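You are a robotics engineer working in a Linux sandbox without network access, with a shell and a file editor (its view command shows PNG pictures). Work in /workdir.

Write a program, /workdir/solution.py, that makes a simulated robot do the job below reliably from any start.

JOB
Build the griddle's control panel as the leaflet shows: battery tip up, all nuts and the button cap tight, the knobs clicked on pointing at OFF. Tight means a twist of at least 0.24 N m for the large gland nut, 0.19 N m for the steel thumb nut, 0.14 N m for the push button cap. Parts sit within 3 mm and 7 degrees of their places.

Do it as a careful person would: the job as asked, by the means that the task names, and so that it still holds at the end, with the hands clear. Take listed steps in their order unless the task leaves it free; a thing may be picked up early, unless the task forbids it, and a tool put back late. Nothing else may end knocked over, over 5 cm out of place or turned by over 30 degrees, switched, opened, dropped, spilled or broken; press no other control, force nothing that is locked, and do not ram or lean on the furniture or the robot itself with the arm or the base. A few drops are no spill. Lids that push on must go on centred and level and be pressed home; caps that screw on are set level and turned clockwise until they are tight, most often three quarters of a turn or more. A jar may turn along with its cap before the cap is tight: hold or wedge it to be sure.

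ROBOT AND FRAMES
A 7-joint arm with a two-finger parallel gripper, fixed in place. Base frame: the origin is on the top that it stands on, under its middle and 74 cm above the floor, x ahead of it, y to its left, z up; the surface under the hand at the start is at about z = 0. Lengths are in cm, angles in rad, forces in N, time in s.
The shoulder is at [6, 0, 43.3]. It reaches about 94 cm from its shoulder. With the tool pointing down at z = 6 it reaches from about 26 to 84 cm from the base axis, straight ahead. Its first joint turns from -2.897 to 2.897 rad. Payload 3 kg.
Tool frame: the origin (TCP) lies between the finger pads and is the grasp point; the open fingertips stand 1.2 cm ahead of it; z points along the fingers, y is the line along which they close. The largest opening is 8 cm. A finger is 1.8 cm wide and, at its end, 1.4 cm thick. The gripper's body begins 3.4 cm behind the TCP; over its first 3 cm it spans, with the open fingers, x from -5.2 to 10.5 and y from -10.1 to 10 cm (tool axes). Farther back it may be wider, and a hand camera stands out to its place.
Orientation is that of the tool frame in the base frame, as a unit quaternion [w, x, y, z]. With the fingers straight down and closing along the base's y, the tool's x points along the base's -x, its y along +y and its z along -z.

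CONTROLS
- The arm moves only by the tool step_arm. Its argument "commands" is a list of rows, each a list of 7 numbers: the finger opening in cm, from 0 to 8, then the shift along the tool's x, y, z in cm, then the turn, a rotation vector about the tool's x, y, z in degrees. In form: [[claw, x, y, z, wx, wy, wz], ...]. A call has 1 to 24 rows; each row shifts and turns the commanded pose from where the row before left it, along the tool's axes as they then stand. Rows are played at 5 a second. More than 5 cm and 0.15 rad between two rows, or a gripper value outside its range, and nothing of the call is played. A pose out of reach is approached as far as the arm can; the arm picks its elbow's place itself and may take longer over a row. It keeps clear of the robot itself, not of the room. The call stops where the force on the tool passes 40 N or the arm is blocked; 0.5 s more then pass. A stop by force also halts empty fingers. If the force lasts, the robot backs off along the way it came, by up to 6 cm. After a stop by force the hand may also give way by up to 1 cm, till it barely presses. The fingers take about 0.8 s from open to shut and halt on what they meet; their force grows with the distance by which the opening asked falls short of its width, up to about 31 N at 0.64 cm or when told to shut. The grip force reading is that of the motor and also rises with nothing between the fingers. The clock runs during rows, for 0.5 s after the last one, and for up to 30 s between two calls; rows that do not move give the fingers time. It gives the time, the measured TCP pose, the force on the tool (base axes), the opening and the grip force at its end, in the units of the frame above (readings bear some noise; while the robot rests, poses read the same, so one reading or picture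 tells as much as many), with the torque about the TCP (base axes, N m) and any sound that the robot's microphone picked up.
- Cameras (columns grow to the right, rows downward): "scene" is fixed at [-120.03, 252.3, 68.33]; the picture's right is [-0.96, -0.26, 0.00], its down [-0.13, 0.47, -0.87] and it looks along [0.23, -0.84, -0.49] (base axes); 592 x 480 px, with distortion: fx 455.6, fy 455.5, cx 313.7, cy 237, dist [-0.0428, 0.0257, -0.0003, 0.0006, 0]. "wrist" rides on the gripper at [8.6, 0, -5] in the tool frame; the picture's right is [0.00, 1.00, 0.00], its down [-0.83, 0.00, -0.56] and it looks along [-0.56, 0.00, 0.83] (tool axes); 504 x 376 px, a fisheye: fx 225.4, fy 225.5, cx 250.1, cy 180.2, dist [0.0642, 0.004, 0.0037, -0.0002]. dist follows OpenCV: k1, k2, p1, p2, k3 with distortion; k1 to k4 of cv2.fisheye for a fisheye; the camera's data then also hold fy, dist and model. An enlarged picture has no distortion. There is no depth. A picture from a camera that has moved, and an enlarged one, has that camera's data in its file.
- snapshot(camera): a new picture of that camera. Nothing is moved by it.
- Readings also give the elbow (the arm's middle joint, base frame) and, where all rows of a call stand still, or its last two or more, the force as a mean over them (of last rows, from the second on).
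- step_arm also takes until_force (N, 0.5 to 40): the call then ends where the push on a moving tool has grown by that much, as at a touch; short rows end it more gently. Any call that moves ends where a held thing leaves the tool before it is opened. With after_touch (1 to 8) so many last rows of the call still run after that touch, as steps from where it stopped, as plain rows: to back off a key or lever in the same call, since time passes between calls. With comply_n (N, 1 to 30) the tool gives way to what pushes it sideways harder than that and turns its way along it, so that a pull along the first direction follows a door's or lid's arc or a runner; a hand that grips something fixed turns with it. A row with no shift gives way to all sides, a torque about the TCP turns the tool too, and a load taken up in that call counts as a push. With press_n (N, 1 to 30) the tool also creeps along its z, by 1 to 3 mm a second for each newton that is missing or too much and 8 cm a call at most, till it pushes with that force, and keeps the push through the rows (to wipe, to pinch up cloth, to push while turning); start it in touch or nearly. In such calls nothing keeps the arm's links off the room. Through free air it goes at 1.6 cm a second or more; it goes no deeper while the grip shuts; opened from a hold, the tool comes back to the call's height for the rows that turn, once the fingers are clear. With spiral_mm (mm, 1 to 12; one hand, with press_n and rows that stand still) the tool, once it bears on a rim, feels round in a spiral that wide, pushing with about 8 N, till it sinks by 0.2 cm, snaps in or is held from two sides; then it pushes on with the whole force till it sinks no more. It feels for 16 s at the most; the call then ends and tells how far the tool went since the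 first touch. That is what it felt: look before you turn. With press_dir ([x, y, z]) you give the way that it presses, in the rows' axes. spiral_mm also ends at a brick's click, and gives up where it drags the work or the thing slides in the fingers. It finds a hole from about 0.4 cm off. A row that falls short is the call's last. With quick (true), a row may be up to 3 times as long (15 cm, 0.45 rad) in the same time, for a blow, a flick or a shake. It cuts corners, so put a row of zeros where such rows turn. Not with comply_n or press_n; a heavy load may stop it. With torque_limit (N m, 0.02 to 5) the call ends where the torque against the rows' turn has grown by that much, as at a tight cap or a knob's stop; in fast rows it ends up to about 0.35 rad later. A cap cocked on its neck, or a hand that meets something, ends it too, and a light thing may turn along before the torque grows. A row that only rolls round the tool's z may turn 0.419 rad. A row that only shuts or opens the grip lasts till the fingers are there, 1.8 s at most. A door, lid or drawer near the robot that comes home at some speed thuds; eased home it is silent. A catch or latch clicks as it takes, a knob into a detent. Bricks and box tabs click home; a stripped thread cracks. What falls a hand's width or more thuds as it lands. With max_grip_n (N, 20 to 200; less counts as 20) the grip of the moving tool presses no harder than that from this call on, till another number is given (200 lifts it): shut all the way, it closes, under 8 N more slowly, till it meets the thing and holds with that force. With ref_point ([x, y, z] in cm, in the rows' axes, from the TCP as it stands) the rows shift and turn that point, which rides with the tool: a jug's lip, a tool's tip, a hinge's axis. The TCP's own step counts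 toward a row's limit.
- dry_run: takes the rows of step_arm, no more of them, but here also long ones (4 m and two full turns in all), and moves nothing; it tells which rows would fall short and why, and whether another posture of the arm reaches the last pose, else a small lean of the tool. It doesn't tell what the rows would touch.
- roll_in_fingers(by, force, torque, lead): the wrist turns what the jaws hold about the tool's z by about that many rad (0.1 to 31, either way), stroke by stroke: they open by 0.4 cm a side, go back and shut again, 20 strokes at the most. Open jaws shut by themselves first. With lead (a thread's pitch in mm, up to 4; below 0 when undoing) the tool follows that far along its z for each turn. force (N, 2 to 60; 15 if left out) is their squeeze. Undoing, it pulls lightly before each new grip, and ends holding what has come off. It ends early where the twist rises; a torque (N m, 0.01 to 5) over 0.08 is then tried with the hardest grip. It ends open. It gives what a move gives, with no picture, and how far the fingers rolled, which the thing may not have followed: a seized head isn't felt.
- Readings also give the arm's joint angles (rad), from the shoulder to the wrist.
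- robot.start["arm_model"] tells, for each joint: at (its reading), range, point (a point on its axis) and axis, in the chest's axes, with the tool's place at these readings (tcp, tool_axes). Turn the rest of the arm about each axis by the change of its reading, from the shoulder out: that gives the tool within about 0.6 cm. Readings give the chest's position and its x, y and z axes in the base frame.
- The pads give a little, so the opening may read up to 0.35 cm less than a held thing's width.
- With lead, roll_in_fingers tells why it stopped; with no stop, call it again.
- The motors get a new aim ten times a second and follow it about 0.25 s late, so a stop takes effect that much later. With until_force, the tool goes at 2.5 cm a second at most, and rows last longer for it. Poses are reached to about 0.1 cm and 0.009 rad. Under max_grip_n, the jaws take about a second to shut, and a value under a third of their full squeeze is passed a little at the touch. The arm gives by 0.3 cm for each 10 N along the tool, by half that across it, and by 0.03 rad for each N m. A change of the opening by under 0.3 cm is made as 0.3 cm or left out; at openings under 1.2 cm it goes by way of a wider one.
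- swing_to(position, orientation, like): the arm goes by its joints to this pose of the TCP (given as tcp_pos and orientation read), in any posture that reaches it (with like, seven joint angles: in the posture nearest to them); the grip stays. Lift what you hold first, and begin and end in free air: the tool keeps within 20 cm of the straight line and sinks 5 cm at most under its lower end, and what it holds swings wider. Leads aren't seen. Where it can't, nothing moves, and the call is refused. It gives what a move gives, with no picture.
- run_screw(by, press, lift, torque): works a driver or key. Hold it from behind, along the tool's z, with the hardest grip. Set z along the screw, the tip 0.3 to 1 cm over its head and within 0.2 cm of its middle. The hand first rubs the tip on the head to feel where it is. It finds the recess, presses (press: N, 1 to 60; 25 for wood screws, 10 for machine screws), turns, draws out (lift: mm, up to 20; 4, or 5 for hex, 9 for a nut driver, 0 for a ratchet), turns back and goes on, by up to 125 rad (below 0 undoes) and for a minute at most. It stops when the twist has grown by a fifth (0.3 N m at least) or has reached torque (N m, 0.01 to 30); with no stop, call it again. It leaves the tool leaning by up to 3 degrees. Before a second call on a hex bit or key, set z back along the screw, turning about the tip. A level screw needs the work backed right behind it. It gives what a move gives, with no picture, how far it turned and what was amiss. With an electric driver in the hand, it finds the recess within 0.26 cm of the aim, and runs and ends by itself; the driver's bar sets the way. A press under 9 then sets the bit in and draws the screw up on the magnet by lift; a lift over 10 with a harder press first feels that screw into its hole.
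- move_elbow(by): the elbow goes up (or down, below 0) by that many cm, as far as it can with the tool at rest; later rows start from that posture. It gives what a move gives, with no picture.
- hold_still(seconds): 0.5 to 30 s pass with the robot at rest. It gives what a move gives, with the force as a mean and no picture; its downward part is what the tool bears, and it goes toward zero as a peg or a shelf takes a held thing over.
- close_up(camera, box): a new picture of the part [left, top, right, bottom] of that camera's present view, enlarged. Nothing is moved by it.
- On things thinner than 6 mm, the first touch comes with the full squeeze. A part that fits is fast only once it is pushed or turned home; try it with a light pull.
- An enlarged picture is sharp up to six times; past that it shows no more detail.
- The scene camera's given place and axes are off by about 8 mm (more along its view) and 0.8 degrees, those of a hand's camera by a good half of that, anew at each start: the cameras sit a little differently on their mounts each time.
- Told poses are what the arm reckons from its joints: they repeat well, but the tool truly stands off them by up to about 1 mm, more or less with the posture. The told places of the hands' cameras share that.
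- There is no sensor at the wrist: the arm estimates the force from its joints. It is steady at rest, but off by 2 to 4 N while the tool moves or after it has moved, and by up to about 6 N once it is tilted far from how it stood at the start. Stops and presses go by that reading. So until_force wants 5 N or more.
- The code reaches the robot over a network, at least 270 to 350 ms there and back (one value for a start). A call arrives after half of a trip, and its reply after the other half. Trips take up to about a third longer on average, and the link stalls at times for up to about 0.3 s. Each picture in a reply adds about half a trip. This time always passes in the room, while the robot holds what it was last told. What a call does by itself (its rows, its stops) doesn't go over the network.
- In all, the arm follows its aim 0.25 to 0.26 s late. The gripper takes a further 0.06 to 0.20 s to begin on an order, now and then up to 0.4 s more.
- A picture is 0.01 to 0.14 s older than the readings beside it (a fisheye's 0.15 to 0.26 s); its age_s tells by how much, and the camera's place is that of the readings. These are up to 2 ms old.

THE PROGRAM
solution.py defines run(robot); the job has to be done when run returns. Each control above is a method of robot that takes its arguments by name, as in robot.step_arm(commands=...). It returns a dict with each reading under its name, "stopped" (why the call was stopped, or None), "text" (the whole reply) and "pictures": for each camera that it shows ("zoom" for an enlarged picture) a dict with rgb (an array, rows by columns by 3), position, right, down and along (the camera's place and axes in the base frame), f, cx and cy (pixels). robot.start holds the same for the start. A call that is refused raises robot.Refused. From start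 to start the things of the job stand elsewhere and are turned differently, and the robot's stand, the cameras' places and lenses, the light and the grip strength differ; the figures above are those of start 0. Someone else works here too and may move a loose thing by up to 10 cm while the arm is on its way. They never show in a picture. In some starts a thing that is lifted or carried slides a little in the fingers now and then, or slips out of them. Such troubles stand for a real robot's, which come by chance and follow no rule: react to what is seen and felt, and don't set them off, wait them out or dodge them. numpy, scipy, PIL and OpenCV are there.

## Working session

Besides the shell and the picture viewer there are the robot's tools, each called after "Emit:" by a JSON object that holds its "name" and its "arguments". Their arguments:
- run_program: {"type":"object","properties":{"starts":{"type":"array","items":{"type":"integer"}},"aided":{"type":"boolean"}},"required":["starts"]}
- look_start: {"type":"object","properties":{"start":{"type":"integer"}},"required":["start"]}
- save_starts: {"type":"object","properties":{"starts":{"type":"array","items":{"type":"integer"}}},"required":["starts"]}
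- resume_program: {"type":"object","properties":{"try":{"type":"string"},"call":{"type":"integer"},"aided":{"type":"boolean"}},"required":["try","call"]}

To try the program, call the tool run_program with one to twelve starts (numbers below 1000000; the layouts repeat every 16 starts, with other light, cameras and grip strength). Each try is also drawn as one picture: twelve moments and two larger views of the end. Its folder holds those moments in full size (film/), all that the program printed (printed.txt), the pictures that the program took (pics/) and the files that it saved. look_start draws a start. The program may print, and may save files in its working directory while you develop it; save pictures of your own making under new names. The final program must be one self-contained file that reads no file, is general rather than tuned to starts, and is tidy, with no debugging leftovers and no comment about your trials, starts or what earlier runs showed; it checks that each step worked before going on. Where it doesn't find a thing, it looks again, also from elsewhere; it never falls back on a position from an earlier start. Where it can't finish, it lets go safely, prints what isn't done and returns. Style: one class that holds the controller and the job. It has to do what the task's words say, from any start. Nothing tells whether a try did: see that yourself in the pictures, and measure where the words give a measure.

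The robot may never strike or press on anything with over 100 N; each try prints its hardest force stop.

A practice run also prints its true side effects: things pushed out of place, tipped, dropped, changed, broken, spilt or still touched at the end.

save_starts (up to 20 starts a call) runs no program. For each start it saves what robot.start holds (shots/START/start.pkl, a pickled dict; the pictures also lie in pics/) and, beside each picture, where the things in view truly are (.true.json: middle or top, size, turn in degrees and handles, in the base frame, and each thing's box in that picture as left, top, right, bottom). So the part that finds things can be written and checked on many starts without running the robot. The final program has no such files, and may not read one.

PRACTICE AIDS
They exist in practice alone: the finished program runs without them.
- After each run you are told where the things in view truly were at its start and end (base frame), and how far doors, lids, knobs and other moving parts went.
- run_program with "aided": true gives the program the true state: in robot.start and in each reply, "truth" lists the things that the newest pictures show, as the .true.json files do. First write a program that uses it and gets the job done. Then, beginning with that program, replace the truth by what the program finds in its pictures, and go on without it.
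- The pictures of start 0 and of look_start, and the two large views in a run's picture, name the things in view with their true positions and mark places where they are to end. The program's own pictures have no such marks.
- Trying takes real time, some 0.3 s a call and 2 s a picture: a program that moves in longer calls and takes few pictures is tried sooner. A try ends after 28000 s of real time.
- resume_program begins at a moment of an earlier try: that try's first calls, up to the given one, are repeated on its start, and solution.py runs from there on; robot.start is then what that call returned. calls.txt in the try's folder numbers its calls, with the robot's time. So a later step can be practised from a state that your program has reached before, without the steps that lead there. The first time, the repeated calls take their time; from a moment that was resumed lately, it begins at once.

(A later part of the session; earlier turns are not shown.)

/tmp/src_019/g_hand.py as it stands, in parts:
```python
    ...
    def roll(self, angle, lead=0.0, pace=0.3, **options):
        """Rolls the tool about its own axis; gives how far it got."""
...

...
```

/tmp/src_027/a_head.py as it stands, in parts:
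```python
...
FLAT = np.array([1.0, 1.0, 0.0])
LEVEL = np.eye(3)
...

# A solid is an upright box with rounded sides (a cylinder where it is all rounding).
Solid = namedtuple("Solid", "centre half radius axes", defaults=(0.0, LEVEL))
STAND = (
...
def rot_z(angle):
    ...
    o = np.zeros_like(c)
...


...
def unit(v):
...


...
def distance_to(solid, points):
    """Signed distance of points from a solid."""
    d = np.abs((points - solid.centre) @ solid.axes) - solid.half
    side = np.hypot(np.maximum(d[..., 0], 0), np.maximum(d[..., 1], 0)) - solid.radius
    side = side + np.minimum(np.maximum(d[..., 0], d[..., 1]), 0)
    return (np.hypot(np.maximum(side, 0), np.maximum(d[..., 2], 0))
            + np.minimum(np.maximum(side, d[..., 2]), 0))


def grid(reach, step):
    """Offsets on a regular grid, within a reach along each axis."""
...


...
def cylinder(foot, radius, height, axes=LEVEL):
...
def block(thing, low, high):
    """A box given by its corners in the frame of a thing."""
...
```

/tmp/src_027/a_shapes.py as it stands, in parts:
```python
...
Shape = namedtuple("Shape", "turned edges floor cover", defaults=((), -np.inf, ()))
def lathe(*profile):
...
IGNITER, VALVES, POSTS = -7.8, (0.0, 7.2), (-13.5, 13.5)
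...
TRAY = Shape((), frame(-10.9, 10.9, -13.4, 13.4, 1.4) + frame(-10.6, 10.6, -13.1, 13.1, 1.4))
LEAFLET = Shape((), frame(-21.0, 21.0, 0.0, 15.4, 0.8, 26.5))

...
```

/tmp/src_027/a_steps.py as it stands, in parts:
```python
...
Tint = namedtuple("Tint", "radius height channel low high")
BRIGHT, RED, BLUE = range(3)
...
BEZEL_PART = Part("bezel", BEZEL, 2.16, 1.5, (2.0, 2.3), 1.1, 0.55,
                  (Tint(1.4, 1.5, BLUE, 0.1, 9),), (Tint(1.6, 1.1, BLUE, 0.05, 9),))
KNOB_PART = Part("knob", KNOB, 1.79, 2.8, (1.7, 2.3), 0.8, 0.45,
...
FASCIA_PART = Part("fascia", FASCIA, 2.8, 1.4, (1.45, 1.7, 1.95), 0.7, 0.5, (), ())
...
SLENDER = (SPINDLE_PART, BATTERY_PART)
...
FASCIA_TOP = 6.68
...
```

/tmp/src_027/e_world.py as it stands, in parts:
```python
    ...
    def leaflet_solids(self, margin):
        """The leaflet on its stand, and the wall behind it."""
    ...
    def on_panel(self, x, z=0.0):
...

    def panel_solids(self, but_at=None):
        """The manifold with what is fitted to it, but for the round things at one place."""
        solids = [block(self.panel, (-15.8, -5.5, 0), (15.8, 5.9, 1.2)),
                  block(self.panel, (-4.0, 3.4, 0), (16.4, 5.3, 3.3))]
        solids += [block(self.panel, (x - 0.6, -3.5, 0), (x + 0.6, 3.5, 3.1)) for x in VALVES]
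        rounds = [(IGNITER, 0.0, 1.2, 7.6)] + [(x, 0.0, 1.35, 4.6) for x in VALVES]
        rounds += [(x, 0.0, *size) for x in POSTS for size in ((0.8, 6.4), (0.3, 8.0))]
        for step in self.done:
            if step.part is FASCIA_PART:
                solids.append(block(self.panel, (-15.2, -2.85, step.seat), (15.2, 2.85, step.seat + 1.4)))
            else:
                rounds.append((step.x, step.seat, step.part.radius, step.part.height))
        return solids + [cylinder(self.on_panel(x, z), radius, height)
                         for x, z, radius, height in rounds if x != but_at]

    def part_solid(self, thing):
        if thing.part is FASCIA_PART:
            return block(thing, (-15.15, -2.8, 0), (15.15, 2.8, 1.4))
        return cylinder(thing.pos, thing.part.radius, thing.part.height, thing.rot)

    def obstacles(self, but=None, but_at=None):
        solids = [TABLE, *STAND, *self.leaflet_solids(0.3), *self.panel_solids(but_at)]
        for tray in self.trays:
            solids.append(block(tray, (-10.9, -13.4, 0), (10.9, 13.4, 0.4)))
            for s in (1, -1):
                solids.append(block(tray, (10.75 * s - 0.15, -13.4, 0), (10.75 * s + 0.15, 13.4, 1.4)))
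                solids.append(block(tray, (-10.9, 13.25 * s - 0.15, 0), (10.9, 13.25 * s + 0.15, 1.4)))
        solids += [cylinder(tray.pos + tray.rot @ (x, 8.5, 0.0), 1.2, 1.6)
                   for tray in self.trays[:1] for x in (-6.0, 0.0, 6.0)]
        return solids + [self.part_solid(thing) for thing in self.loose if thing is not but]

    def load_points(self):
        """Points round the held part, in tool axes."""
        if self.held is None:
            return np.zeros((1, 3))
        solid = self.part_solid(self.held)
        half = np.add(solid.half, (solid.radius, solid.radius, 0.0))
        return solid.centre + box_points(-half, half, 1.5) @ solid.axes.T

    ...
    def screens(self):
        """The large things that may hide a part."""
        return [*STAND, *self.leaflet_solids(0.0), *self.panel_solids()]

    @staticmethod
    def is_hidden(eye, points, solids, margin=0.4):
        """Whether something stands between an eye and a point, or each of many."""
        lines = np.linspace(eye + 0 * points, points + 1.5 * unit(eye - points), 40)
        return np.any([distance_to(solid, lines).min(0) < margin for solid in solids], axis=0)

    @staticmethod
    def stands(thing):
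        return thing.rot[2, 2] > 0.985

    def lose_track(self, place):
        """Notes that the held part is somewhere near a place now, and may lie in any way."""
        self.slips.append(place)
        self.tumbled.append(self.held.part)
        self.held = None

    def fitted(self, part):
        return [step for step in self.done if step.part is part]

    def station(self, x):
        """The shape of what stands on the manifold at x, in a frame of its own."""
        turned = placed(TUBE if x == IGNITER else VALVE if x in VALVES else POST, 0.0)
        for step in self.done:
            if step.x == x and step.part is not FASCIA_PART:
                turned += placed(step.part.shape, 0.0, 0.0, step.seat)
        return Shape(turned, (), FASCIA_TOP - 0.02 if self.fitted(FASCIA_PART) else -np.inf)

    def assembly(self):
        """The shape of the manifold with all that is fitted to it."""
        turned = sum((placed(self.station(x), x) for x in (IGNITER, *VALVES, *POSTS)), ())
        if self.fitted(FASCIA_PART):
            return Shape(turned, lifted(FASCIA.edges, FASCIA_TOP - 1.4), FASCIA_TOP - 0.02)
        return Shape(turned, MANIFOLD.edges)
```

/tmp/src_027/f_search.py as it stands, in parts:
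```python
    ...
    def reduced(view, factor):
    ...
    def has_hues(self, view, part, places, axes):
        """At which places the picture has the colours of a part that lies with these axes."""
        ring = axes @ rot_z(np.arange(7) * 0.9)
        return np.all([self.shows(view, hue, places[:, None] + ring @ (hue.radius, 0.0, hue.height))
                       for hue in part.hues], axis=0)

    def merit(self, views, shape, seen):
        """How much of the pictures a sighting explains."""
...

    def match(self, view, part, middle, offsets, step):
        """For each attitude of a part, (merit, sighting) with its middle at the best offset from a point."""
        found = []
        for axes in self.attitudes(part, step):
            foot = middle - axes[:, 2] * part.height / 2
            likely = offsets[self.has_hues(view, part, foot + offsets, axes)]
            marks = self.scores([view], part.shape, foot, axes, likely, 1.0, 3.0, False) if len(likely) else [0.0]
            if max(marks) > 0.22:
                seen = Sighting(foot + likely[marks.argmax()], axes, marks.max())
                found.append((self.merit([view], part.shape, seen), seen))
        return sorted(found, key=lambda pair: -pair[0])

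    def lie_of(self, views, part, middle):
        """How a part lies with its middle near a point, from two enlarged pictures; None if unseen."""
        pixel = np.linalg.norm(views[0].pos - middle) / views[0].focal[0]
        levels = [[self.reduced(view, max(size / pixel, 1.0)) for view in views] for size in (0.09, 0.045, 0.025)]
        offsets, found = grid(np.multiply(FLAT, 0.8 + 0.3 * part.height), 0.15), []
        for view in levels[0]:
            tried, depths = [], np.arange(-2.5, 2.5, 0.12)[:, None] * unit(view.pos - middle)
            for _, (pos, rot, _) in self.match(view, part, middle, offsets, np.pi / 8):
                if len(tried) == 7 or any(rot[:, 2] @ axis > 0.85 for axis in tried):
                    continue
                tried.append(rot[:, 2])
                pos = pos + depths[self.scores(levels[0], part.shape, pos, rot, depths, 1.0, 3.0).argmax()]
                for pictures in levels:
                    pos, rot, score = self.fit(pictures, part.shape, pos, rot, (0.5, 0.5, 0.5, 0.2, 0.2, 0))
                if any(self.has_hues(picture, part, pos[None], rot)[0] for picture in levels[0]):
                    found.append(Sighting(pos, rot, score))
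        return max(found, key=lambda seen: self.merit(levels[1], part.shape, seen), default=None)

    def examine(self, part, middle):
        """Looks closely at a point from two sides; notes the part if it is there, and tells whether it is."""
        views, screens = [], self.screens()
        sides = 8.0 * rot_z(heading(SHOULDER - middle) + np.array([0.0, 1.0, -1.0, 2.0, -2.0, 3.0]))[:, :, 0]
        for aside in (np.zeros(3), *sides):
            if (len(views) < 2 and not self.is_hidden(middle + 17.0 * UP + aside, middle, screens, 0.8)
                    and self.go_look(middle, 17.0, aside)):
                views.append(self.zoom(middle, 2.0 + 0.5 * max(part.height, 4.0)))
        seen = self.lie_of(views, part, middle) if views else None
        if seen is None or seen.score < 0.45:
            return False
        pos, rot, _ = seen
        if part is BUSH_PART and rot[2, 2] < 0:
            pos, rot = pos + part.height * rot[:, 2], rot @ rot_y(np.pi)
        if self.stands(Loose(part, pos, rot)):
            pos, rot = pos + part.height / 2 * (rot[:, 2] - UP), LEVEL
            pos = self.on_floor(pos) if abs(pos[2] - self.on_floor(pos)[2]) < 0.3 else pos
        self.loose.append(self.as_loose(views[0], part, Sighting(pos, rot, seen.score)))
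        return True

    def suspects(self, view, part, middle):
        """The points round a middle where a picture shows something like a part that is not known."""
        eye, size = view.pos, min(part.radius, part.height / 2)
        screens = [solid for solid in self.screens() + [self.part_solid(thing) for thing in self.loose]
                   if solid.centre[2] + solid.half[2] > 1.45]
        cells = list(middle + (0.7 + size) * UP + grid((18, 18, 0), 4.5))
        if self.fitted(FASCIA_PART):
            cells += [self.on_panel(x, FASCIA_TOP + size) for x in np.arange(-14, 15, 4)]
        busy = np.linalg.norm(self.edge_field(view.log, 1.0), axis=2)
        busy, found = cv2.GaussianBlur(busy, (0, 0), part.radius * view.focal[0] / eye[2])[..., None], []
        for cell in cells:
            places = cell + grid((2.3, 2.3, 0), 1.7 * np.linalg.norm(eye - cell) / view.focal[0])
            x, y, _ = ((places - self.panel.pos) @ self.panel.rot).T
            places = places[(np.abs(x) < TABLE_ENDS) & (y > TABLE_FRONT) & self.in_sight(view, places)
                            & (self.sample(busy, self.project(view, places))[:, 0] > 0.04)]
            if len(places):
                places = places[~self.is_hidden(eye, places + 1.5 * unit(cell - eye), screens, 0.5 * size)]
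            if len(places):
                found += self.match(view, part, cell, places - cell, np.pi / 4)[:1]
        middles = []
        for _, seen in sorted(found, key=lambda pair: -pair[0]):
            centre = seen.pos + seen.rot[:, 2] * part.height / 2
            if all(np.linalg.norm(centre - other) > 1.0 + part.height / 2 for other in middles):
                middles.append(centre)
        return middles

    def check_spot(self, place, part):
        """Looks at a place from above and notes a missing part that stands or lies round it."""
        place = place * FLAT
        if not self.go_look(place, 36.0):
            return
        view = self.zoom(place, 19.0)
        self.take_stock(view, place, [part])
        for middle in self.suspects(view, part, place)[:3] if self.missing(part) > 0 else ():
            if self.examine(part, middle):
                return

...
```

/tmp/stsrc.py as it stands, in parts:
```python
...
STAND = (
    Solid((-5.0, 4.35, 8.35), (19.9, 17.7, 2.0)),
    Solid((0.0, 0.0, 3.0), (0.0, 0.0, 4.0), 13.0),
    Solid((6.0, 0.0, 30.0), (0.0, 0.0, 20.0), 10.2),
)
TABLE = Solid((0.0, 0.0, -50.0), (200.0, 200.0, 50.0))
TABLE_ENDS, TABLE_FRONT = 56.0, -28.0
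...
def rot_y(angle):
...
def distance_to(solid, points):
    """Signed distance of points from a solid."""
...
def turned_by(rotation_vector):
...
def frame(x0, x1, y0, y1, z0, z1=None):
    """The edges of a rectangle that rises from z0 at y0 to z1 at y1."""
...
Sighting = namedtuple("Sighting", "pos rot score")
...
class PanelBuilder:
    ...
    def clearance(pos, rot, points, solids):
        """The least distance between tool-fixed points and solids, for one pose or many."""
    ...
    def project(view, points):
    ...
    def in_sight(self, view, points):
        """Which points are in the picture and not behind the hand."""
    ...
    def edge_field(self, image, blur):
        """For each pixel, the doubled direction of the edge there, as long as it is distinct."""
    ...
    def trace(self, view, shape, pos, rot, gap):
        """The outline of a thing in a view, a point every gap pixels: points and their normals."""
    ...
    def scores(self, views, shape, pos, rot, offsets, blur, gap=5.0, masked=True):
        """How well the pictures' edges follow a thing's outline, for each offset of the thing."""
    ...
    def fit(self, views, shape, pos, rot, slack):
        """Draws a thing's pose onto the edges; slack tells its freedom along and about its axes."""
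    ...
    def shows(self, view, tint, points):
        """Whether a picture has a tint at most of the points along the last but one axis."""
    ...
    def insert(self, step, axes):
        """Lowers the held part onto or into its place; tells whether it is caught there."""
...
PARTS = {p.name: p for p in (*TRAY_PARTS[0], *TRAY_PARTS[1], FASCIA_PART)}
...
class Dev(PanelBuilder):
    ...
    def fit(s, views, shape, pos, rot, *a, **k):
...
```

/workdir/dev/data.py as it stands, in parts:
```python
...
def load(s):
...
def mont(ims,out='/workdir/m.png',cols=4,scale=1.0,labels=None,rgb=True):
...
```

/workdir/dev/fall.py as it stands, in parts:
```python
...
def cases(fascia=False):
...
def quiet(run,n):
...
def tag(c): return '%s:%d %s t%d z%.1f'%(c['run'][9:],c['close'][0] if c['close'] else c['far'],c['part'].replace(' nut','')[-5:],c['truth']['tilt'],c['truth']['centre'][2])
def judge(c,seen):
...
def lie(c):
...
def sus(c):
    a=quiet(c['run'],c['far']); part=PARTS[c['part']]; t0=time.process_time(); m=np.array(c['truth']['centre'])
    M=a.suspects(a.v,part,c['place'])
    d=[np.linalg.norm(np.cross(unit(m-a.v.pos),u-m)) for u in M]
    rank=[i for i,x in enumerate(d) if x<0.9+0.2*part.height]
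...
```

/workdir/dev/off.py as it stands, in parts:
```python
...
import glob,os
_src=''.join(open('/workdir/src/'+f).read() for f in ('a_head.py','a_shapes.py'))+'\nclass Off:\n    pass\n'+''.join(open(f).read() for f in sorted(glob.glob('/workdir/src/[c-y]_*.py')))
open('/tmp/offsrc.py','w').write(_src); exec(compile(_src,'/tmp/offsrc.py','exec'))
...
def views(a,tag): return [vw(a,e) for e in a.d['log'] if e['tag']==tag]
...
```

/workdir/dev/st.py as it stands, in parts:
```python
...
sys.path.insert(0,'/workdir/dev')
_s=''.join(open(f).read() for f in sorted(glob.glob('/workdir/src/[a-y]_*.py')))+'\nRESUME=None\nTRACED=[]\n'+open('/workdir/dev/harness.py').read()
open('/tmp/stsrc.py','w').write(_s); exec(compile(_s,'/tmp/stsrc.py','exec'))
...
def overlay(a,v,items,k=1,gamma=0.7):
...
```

```bash
cd /workdir; pkill -f fall.py; cat > dev/fv.py <<'E'
"""fv.py : pictures of the failed lie cases (both views)"""
import sys; sys.path.insert(0,'/workdir/dev')
from fall import *
R=pickle.load(open('/tmp/lie.pkl','rb')); ims=[];lab=[]
for c,s in R:
    s=s and Sighting(*s)
    if (len(sys.argv)==1 and not judge(c,s)[0]) or tag(c).split()[0] in sys.argv:
        for n in c['close'][:2]:
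            a=quiet(c['run'],n); ims.append(cv2.resize(overlay(a,a.v,[(PARTS[c['part']].shape,s)] if s else []),(300,300),interpolation=cv2.INTER_AREA)); lab.append(tag(c))
mont(ims[:18],cols=6,labels=lab)
E
python dev/fv.py
```

```text
(no output)
```

View /workdir/m.png

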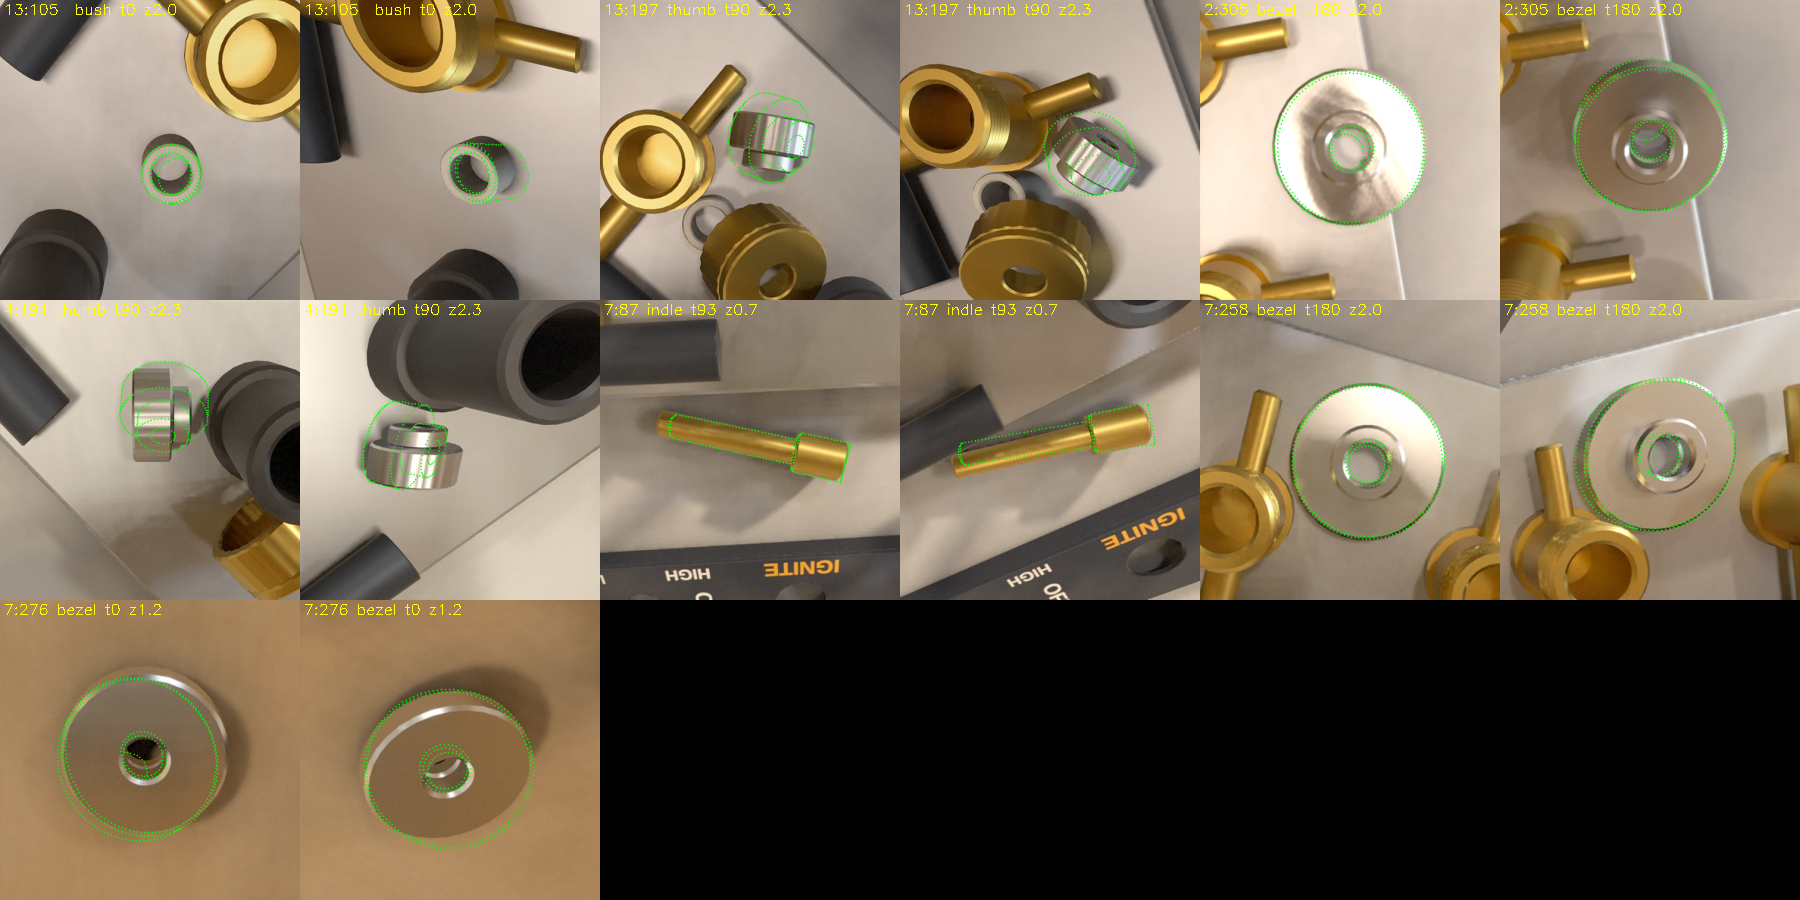

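```bash
cd /workdir; nohup python dev/fall.py sus > /tmp/sus0.txt 2>&1 &
sleep 5; cd /workdir; python - <<'E'
import sys; sys.path.insert(0,'dev')
from fall import *
C=cases(); ims=[];lab=[]
for c in [C[i] for i in (1,9,20,33,47,60)]:
    a=quiet(c['run'],c['far']); im=overlay(a,a.v,[]); u=a.project(a.v,np.array(c['truth']['centre'])); cv2.circle(im,(int(u[0]),int(u[1])),35,(255,0,255),1); ims.append(im); lab.append(tag(c))
mont(ims,cols=3,labels=lab)
E
```

```text
(no output)
```

View /workdir/m.png

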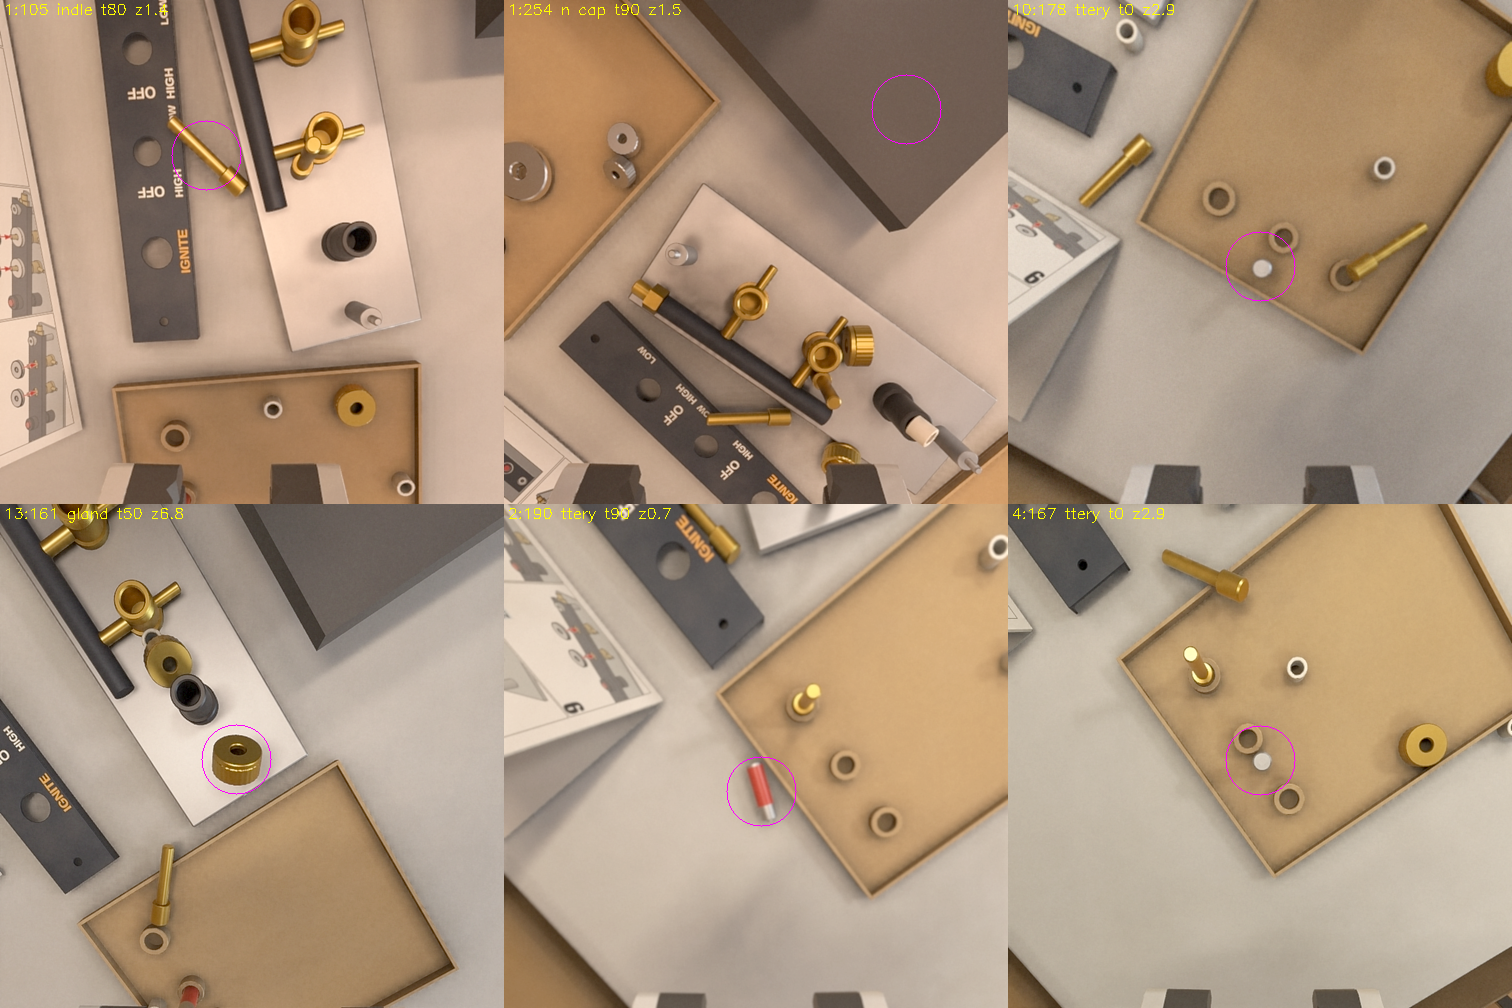

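```bash
cd /workdir; python - <<'E'
def sub(f,a,b):
    s=open('/workdir/src/'+f).read(); assert s.count(a)==1,(f,a,s.count(a)); open('/workdir/src/'+f,'w').write(s.replace(a,b))
sub('a_head.py','''# A solid is an upright box with rounded sides (a cylinder where it is all rounding).
Solid = namedtuple("Solid", "centre half radius axes", defaults=(0.0, LEVEL))''','''# A solid is a box with rounded sides (a cylinder where it is all rounding), or only its wall.
Solid = namedtuple("Solid", "centre half radius axes wall", defaults=(0.0, LEVEL, np.inf))''')
sub('a_head.py','''    side = side + np.minimum(np.maximum(d[..., 0], d[..., 1]), 0)
''','''    side = side + np.minimum(np.maximum(d[..., 0], d[..., 1]), 0)
    side = np.maximum(side, -side - solid.wall)
''')
sub('e_world.py','''            solids.append(block(tray, (-10.9, -13.4, 0), (10.9, 13.4, 0.4)))
            for s in (1, -1):
                solids.append(block(tray, (10.75 * s - 0.15, -13.4, 0), (10.75 * s + 0.15, 13.4, 1.4)))
                solids.append(block(tray, (-10.9, 13.25 * s - 0.15, 0), (10.9, 13.25 * s + 0.15, 1.4)))
        solids += [cylinder(tray.pos + tray.rot @ (x, 8.5, 0.0), 1.2, 1.6)
''','''            solids.append(block(tray, (-10.9, -13.4, -5.0), (10.9, 13.4, 0.4)))
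            solids.append(block(tray, (-10.9, -13.4, 0.0), (10.9, 13.4, 1.4))._replace(wall=0.3))
        solids += [cylinder(tray.pos + tray.rot @ (x, 8.5, 0.0), 1.2, 1.6)._replace(wall=0.38)
''')
sub('e_world.py','''block(self.panel, (-15.8, -5.5, 0), (15.8, 5.9, 1.2))''','''block(self.panel, (-15.8, -5.5, -5.0), (15.8, 5.9, 1.2))''')
s=open('/workdir/src/f_search.py').read()
i=s.index('    def lie_of'); j=s.index('    def examine')
s=s[:i]+'''    @staticmethod
    def skin(part):
        """Points on the surface of a round part, in its own frame."""
        corners = np.array([(r, 0.0, z) for r, z in part.shape.turned[0][2]])
        line = [np.linspace(a, b, int(np.linalg.norm(b - a) / 0.4) + 1, endpoint=False)
                for a, b in zip(corners, np.roll(corners, 1, axis=0))]
        line = np.vstack(line + [(0.4, 0.0, part.height)])
        return np.vstack([line @ turn for turn in rot_z(np.arange(16) * np.pi / 8)])

    def unrest(self, part, places, axes, solids):
        """How much speaks against a part's lying at places: it would float, or be sunk into something."""
        return 0.4 * np.maximum(np.abs(self.clearance(places, axes, self.skin(part), solids)) - 0.12, 0.0)

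    def lie_of(self, views, part, middle):
        """How a part lies with its middle near a point, from enlarged pictures; None if unseen."""
        pixel, solids = np.linalg.norm(views[0].pos - middle) / views[0].focal[0], self.obstacles()
        levels = [[self.reduced(view, max(size / pixel, 1.0)) for view in views]
                  for size in (0.09, 0.045, 0.025)]
        offsets, found = grid(FLAT * (0.8 + 0.3 * part.height), 0.15), []
        for view in levels[0]:
            depths, tilts = np.arange(-3.0, 3.0, 0.12)[:, None] * unit(view.pos - middle), set()
            for _, (pos, rot, _) in self.match(view, part, middle, offsets, np.pi / 8):
                if rot[2, 2].round(2) not in tilts:
                    tilts.add(rot[2, 2].round(2))
                    marks = (self.scores(levels[0], part.shape, pos, rot, depths, 1.0, 3.0)
                             - self.unrest(part, pos + depths, rot, solids))
                    found.append(Sighting(pos + depths[marks.argmax()], rot, marks.max()))
        for pictures, count in zip(levels, (5, 3, 1)):
            found = [self.fit(pictures, part.shape, pos, rot, (0.5, 0.5, 0.5, 0.2, 0.2, 0))
                     for pos, rot, _ in found]
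            found = [Sighting(pos, rot, score - self.unrest(part, pos, rot, solids))
                     for pos, rot, score in found
                     if any(self.has_hues(view, part, pos[None], rot)[0] for view in levels[0])]
            found = sorted(found, key=lambda seen: -self.merit(levels[0], part.shape, seen))[:count]
        return found[0] if found else None

'''+s[j:]
open('/workdir/src/f_search.py','w').write(s)
E
cat > dev/sub.py <<'E'
def sub(f,a,b):
    s=open('/workdir/src/'+f).read(); assert s.count(a)==1,(f,a,s.count(a)); open('/workdir/src/'+f,'w').write(s.replace(a,b))
def between(f,a,b,new):
    s=open('/workdir/src/'+f).read(); i=s.index(a); j=s.index(b,i) if b else len(s); open('/workdir/src/'+f,'w').write(s[:i]+new+s[j:])
E
sleep 420; cat /tmp/sus0.txt
```

```text
(no output)
```

```bash
sleep 200; cat /tmp/sus0.txt; ps aux | grep fall.py | head -3
```

```text
1:87 indle t0 z4.9 f85 rank None/5             | 1:141  bush t53 z8.1 f139 rank None/35         | 1:159 gland t90 z2.8 f157 rank 1/15           
1:254 n cap t90 z1.5 f254 rank None/18         | 10:178 ttery t0 z2.9 f176 rank None/0          | 10:222 thumb t90 z1.5 f220 rank 1/32          
13:66 indle t81 z1.8 f64 rank 1/9              | 13:105  bush t0 z2.0 f102 rank 1/36            | 13:177 ttery t0 z2.9 f175 rank None/0         
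13:197 thumb t90 z2.3 f195 rank 4/41           | 13:240 n cap t33 z4.8 f238 rank None/15        | 2:92 indle t0 z4.1 f90 rank 1/9               
2:172 gland t0 z2.1 f170 rank None/13          | 2:221 thumb t90 z2.3 f219 rank 3/41            | 4:72 indle t0 z4.1 f70 rank 1/11              
4:90 indle t90 z1.9 f88 rank 2/12              | 4:132 gland t90 z2.8 f130 rank 1/13            | 4:167 ttery t0 z2.9 f165 rank None/0          
4:191 thumb t90 z2.3 f189 rank 9/44            | 7:67 indle t0 z3.7 f65 rank 1/12               | 7:87 indle t93 z0.7 f85 rank None/12          
7:181 ttery t0 z2.9 f179 rank None/0           | 7:205 thumb t90 z1.1 f205 rank None/34        
first 59 top3 68 of 82 cpu 16.2
agent     8653  0.0  0.0   4320  2700 ?        S    06:57   0:00 grep fall.py
```

```bash
cd /workdir; grep -n "HOLDER" src/*; time python dev/fall.py lie false
```

```text
src/a_shapes.py:53:HOLDER = lathe((0.82, 0.4), (1.2, 0.4), (1.2, 1.6), (0.82, 1.6))
1:105 indle t80 z1.4 d0.4 t88 s0.45            | 1:254 n cap t90 z1.5 none                      | 4:191 thumb t90 z2.3 d0.5 t49 s0.25           
7:205 thumb t90 z1.1 none                      | 7:276 bezel t0 z1.2 d0.2 t168 s0.43           
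ok 77 of 82 cpu 2.5 low scores [0.48, 0.49, 0.5, 0.5, 0.5, 0.52, 0.52, 0.56, 0.58, 0.61, 0.62, 0.62]
13:197 thumb t90 z2.3 as seal bush 0.50        | 7:164 gland t180 z1.3 as button ca 0.50        | 7:239 n cap t0 z1.6 as thumb nut 0.45         
13:66 indle t81 z1.8 as button ca 0.41         | 4:229 n cap t0 z1.6 as knob 0.41               | 1:328 knob t0 z1.8 as seal bush 0.40          
2:263 n cap t0 z1.6 as knob 0.39               | 4:90 indle t90 z1.9 as button ca 0.36          | 1:194 ttery t109 z1.9 as thumb nut 0.36       
7:311 knob t0 z1.8 as button ca 0.35           | 2:110 indle t93 z0.7 as gland nut 0.34         | 10:294 knob t0 z1.8 as thumb nut 0.33         
real	2m48.031s
user	5m24.686s
sys	0m1.537s
```

```bash
cd /workdir; python dev/fv.py 1:105 4:191 7:276 2:221 13:197 10:222; python - <<'E'
import sys; sys.path.insert(0,'dev')
from fall import *
for c in cases():
    if tag(c).split()[0] in ('1:105','4:191','7:276'):
        A=[quiet(c['run'],n) for n in c['close'][:2]]; a=A[0]; V=[x.v for x in A]; part=PARTS[c['part']]; m=np.array(c['truth']['centre']); t=np.radians(c['truth']['tilt'])
        px=np.linalg.norm(V[0].pos-m)/V[0].focal[0]; L=[[a.reduced(v,max(s/px,1)) for v in V] for s in (0.09,0.045,0.025)]
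        R=[rot_z(y)@rot_y(t) for y in (np.arange(0,6.28,0.1) if t else [0])]
        r=max(R,key=lambda r:a.score(L[0],part.shape,m-r[:,2]*part.height/2,r)); p=m-r[:,2]*part.height/2
        print(tag(c),'start',a.score(L[0],part.shape,p,r).round(2),[a.has_hues(v,part,p[None],r) for v in L[0]])
        for l in L:
            p,r,s=a.fit(l,part.shape,p,r,(0.5,0.5,0.5,.2,.2,0)); print('  ',round(s,2),(p+r[:,2]*part.height/2-m).round(2),np.degrees(np.arccos(r[2,2])).round(),a.unrest(part,p,r,a.obstacles()).round(2),a.merit(L[0],part.shape,Sighting(p,r,s)).round())
E
```

```text
1:105 indle t80 z1.4 start 0.51 [array([ True]), array([ True])]
   0.55 [ 0.01 -0.01  0.07] 79.0 0.0 82.0
   0.64 [0.02 0.01 0.03] 79.0 0.0 100.0
   0.67 [0.01 0.01 0.03] 79.0 0.0 109.0
4:191 thumb t90 z2.3 start 0.38 [array([ True]), array([ True])]
   0.43 [0.03 0.09 0.06] 92.0 0.0 42.0
   0.57 [0.02 0.1  0.14] 91.0 0.0 64.0
   0.58 [0.02 0.08 0.13] 89.0 0.0 62.0
7:276 bezel t0 z1.2 start 0.68 [array([False]), array([False])]
   0.7 [ 0.02  0.01 -0.02] 2.0 0.0 162.0
   0.74 [-0.01  0.02 -0.04] 1.0 0.0 174.0
   0.75 [-0.02  0.04 -0.03] 0.0 0.0 175.0
```

View /workdir/m.png

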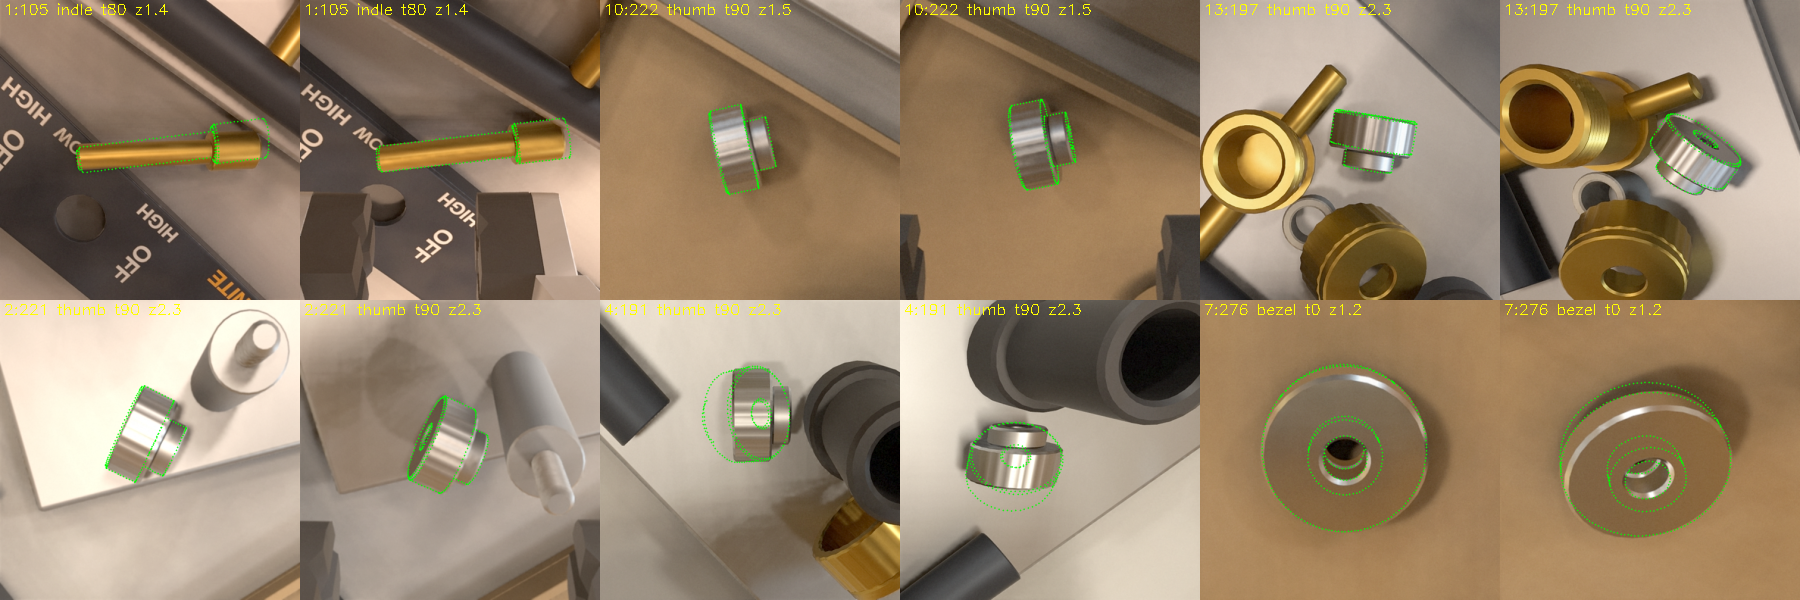

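```bash
cd /workdir; python - <<'E'
import sys; sys.path.insert(0,'dev')
from sub import *
sub('a_steps.py','''(Tint(1.4, 1.5, BLUE, 0.1, 9),), (Tint(1.6, 1.1, BLUE, 0.05, 9),))''','''(Tint(1.4, 1.5, BLUE, 0.1, 9),), (Tint(1.6, 1.1, BLUE, -0.15, 9),))''')
between('f_search.py','    @staticmethod\n    def attitudes','    @staticmethod\n    def reduced','''    @staticmethod
    def attitudes(part, step):
        """Axes for the ways in which a part may lie, with tilts a step apart."""
        lever = part.height / 2 + 0.3 * part.radius
        return [rot_z(yaw) @ rot_y(tilt) for tilt in np.arange(0.0, 3.15, step)
                for yaw in np.linspace(0, 2 * np.pi, int((9 * lever + 5 / step) * np.sin(tilt)) + 2)[1:]]

''')
between('f_search.py','    def match(','    @staticmethod\n    def skin','''    def match(self, view, part, rest, offsets, step):
        """For each attitude of a part the best sighting round a point that it rests on; the best first."""
        found = []
        for axes in self.attitudes(part, step):
            rise = part.height / 2 * abs(axes[2, 2]) + part.radius * np.hypot(*axes[:2, 2])
            foot = rest + rise * (view.pos - rest) / (view.pos - rest)[2] - axes[:, 2] * part.height / 2
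            likely = offsets[self.has_hues(view, part, foot + offsets, axes)]
            if len(likely):
                marks = self.scores([view], part.shape, foot, axes, likely, 1.0, 3.0, False)
                found += [Sighting(foot + likely[marks.argmax()], axes, marks.max())] * int(marks.max() > 0.2)
        return sorted(found, key=lambda seen: -self.merit([view], part.shape, seen))

''')
between('f_search.py','    def lie_of(','    def examine','''    def settled(self, views, part, poses, solids):
        """Fits of a resting part that begin at poses, the best first."""
        found = [self.fit(views, part.shape, *pose[:2], (0.5, 0.5, 0.5, 0.2, 0.2, 0)) for pose in poses]
        found = [Sighting(pos, rot, score - self.unrest(part, pos, rot, solids)) for pos, rot, score in found]
        return sorted(found, key=lambda seen: -self.merit(views, part.shape, seen))

    def lie_of(self, views, part, middle):
        """How a part lies with its middle near a point, from enlarged pictures; None if unseen."""
        pixel, solids = np.linalg.norm(views[0].pos - middle) / views[0].focal[0], self.obstacles()
        coarse, finer, fine = ([self.reduced(view, max(size / pixel, 1.0)) for view in views]
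                               for size in (0.09, 0.045, 0.025))
        offsets, found = grid(FLAT * (0.8 + 0.3 * part.height), 0.15), []
        for view in coarse:
            sight, tilts = unit(view.pos - middle), set()
            depths = np.arange(-3.0, 3.0, 0.12)[:, None] * sight
            for pos, rot, _ in self.match(view, part, middle - part.radius * sight, offsets, np.pi / 8):
                if rot[2, 2].round(2) not in tilts:
                    tilts.add(rot[2, 2].round(2))
                    marks = (self.scores(coarse, part.shape, pos, rot, depths, 1.0, 3.0)
                             - self.unrest(part, pos + depths, rot, solids))
                    found.append((pos + depths[marks.argmax()], rot))
        found = self.settled(finer, part, self.settled(coarse, part, found, solids)[:6], solids)
        for pos, rot, _ in found[:1]:
            for way in rot @ turned_by(grid((0.15, 0.15, 0), 0.15)):
                found.append((pos + (rot[:, 2] - way[:, 2]) * part.height / 2, way))
        found = self.settled(fine, part, self.settled(finer, part, found, solids)[:3], solids)
        return next((seen for seen in found
                     if any(self.has_hues(view, part, seen.pos[None], seen.rot)[0] for view in coarse)), None)

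''')
between('f_search.py','    def suspects(','    def check_spot','''    def novelties(self, view, part):
        """A picture without the edges of the known things, and rays to where it is busiest then."""
        known = [(self.assembly(), self.panel), *((TRAY, tray) for tray in self.trays),
                 (HOLDERS, self.trays[0]), *((thing.part.shape, thing) for thing in self.loose)]
        field = self.edge_field(view.log, 1.0)
        for shape, thing in known:
            pixels = self.project(view, self.trace(view, shape, thing.pos, thing.rot, 2.0)[0])
            for pixel in np.clip(pixels, -99, 9999).round().astype(int).tolist():
                cv2.circle(field, pixel, 3, (0.0, 0.0), -1)
        size = max(0.8 * part.radius, 0.2 * part.height) * view.focal[0] / view.pos[2]
        busy = cv2.GaussianBlur((field ** 2).sum(-1), (0, 0), size)
        peaks = np.argwhere((busy == cv2.dilate(busy, np.ones((int(2 * size),) * 2))) & (busy > 0.01))
        peaks = peaks[np.argsort(-busy[tuple(peaks.T)]), ::-1]
        rays = unit(np.c_[(peaks - view.centre) / view.focal, np.ones(len(peaks))] @ view.axes.T)
        return view._replace(fields={1.0: field}), rays

    def suspects(self, view, part):
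        """The points where a picture shows something like a part that is not known, the likeliest first."""
        view, rays = self.novelties(view, part)
        floors, screens, found = self.floors(), [*STAND, *self.leaflet_solids(0.0)], []
        offsets = grid(FLAT * (1.2 + 0.35 * part.height), 1.5 * view.pos[2] / view.focal[0])
        for ray in rays:
            line = view.pos + np.arange(20.0, 80.0, 0.1)[:, None] * ray
            rest = line[np.argmax(np.any([distance_to(solid, line) < 0 for solid in floors], axis=0))]
            x, y, _ = (rest - self.panel.pos) @ self.panel.rot
            if (len(found) < 25 and abs(x) < TABLE_ENDS and y > TABLE_FRONT
                    and self.in_sight(view, rest[None])[0] and not self.is_hidden(view.pos, rest, screens)):
                found += self.match(view, part, rest, offsets, np.pi / 4)[:1]
        middles, solids = [], self.obstacles()
        found = [Sighting(pos, rot, score - 0.4 * max(self.unrest(part, pos, rot, solids) - 0.15, 0.0))
                 for pos, rot, score in found]
        for seen in sorted(found, key=lambda seen: -self.merit([view], part.shape, seen)):
            centre = seen.pos + seen.rot[:, 2] * part.height / 2
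            if all(np.linalg.norm(centre - other) > 1.0 + part.height / 2 for other in middles):
                middles.append(centre)
        return middles

''')
sub('f_search.py','self.suspects(view, part, place)','self.suspects(view, part)')
sub('f_search.py','''        return np.all([self.shows(view, hue, places[:, None] + ring @ (hue.radius, 0.0, hue.height))
                       for hue in part.hues], axis=0)''','''        end_on = part in SLENDER and abs(axes[:, 2] @ unit(view.pos - places[0])) > 0.97
        return np.all([self.shows(view, hue, places[:, None] + ring @ (hue.radius, 0.0, hue.height))
                       for hue in part.hues], axis=0) | end_on''')
sub('a_shapes.py','''HOLDER = lathe((0.82, 0.4), (1.2, 0.4), (1.2, 1.6), (0.82, 1.6))
''','')
sub('a_shapes.py','''LEAFLET = Shape''','''HOLDERS = Shape(tuple((x, 8.5, ((0.82, 0.4), (1.2, 0.4), (1.2, 1.6), (0.82, 1.6))) for x in (-6.0, 0.0, 6.0)))
LEAFLET = Shape''')
between('e_world.py','    def panel_solids','    def part_solid','''    def floors(self):
        """The flat things that a part may rest on."""
        solids = [TABLE, block(self.panel, (-15.8, -5.5, -5.0), (15.8, 5.9, 1.2))]
        solids += [block(tray, (-10.9, -13.4, -5.0), (10.9, 13.4, 0.4)) for tray in self.trays]
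        return solids + [block(self.panel, (-15.2, -2.85, step.seat), (15.2, 2.85, FASCIA_TOP))
                         for step in self.fitted(FASCIA_PART)]

    def panel_solids(self, but_at=None):
        """What stands on the manifold's plate, but for the round things at one place."""
        solids = [block(self.panel, (-4.0, 3.4, 0), (16.4, 5.3, 3.3))]
        solids += [block(self.panel, (x - 0.5, -3.5, 2.0), (x + 0.5, 3.5, 3.1)) for x in VALVES]
        rounds = [(IGNITER, 0.0, 1.2, 7.6)] + [(x, 0.0, 1.35, 4.6) for x in VALVES]
        rounds += [(x, 0.0, *size) for x in POSTS for size in ((0.8, 6.4), (0.3, 8.0))]
        rounds += [(step.x, step.seat, step.part.radius, step.part.height)
                   for step in self.done if step.part is not FASCIA_PART]
        return solids + [cylinder(self.on_panel(x, z), radius, height)
                         for x, z, radius, height in rounds if x != but_at]

''')
between('e_world.py','    def obstacles','    def load_points','''    def obstacles(self, but=None, but_at=None):
        solids = [*self.floors(), *STAND, *self.leaflet_solids(0.3), *self.panel_solids(but_at)]
        solids += [block(tray, (-10.9, -13.4, 0), (10.9, 13.4, 1.4))._replace(wall=0.3) for tray in self.trays]
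        solids += [cylinder(self.trays[0].pos + self.trays[0].rot @ (x, y, 0.0), 1.2, 1.6)._replace(wall=0.38)
                   for x, y, _ in HOLDERS.turned]
        return solids + [self.part_solid(thing) for thing in self.loose if thing is not but]

''')
sub('e_world.py','''return [*STAND, *self.leaflet_solids(0.0), *self.panel_solids()]''','''return [*STAND, *self.leaflet_solids(0.0), *self.panel_solids(), *self.floors()[4:]]''')
s=open('dev/fall.py').read().replace("a.suspects(a.v,part,c['place'])","a.suspects(a.v,part)"); open('dev/fall.py','w').write(s)
E
time python dev/fall.py sus
```

```text
1:105 indle t80 z1.4 f103 rank None/4          | 1:141  bush t53 z8.1 f139 rank None/21         | 1:254 n cap t90 z1.5 f254 rank None/11        
13:66 indle t81 z1.8 f64 rank None/5           | 13:240 n cap t33 z4.8 f238 rank 11/13          | 2:92 indle t0 z4.1 f90 rank None/4            
2:172 gland t0 z2.1 f170 rank None/12          | 2:190 ttery t90 z0.7 f188 rank 1/6             | 2:221 thumb t90 z2.3 f219 rank 2/21           
4:72 indle t0 z4.1 f70 rank 3/9                | 4:90 indle t90 z1.9 f88 rank None/8            | 4:248 bezel t23 z2.3 f246 rank None/16        
7:87 indle t93 z0.7 f85 rank None/7            | 7:205 thumb t90 z1.1 f205 rank None/24         | 7:294 knob t134 z1.4 f292 rank 3/11           
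first 67 top3 69 of 82 cpu 6.9
real	4m51.855s
user	9m28.317s
sys	0m2.637s
```

```bash
cd /workdir; cat > dev/sv.py <<'E'
"""sv.py tags : novelty pictures"""
import sys; sys.path.insert(0,'/workdir/dev')
from fall import *
ims=[];lab=[]
for c in cases():
    if tag(c).split()[0] in sys.argv:
        a=quiet(c['run'],c['far']); part=PARTS[c['part']]; v,rays=a.novelties(a.v,part)
        im=overlay(a,a.v,[]); f=np.linalg.norm(v.fields[1.0],axis=2); im[f==0]=(0,90,255)
        for k,u in enumerate(a.project(v,v.pos+rays)): cv2.putText(im,str(k),tuple(u.astype(int).tolist()),0,0.35,(0,160,0))
        for k,m in enumerate(a.suspects(a.v,part)[:3]): cv2.circle(im,tuple(a.project(v,m).astype(int).tolist()),20-5*k,(255,0,0),1)
        u=a.project(a.v,np.array(c['truth']['centre'])); cv2.circle(im,(int(u[0]),int(u[1])),35,(255,0,255),1); ims.append(im); lab.append(tag(c))
mont(ims,cols=4,labels=lab)
E
python dev/sv.py 1:105 13:66 2:92 2:172 4:90 4:248 7:87 7:294
```

```text
(no output)
```

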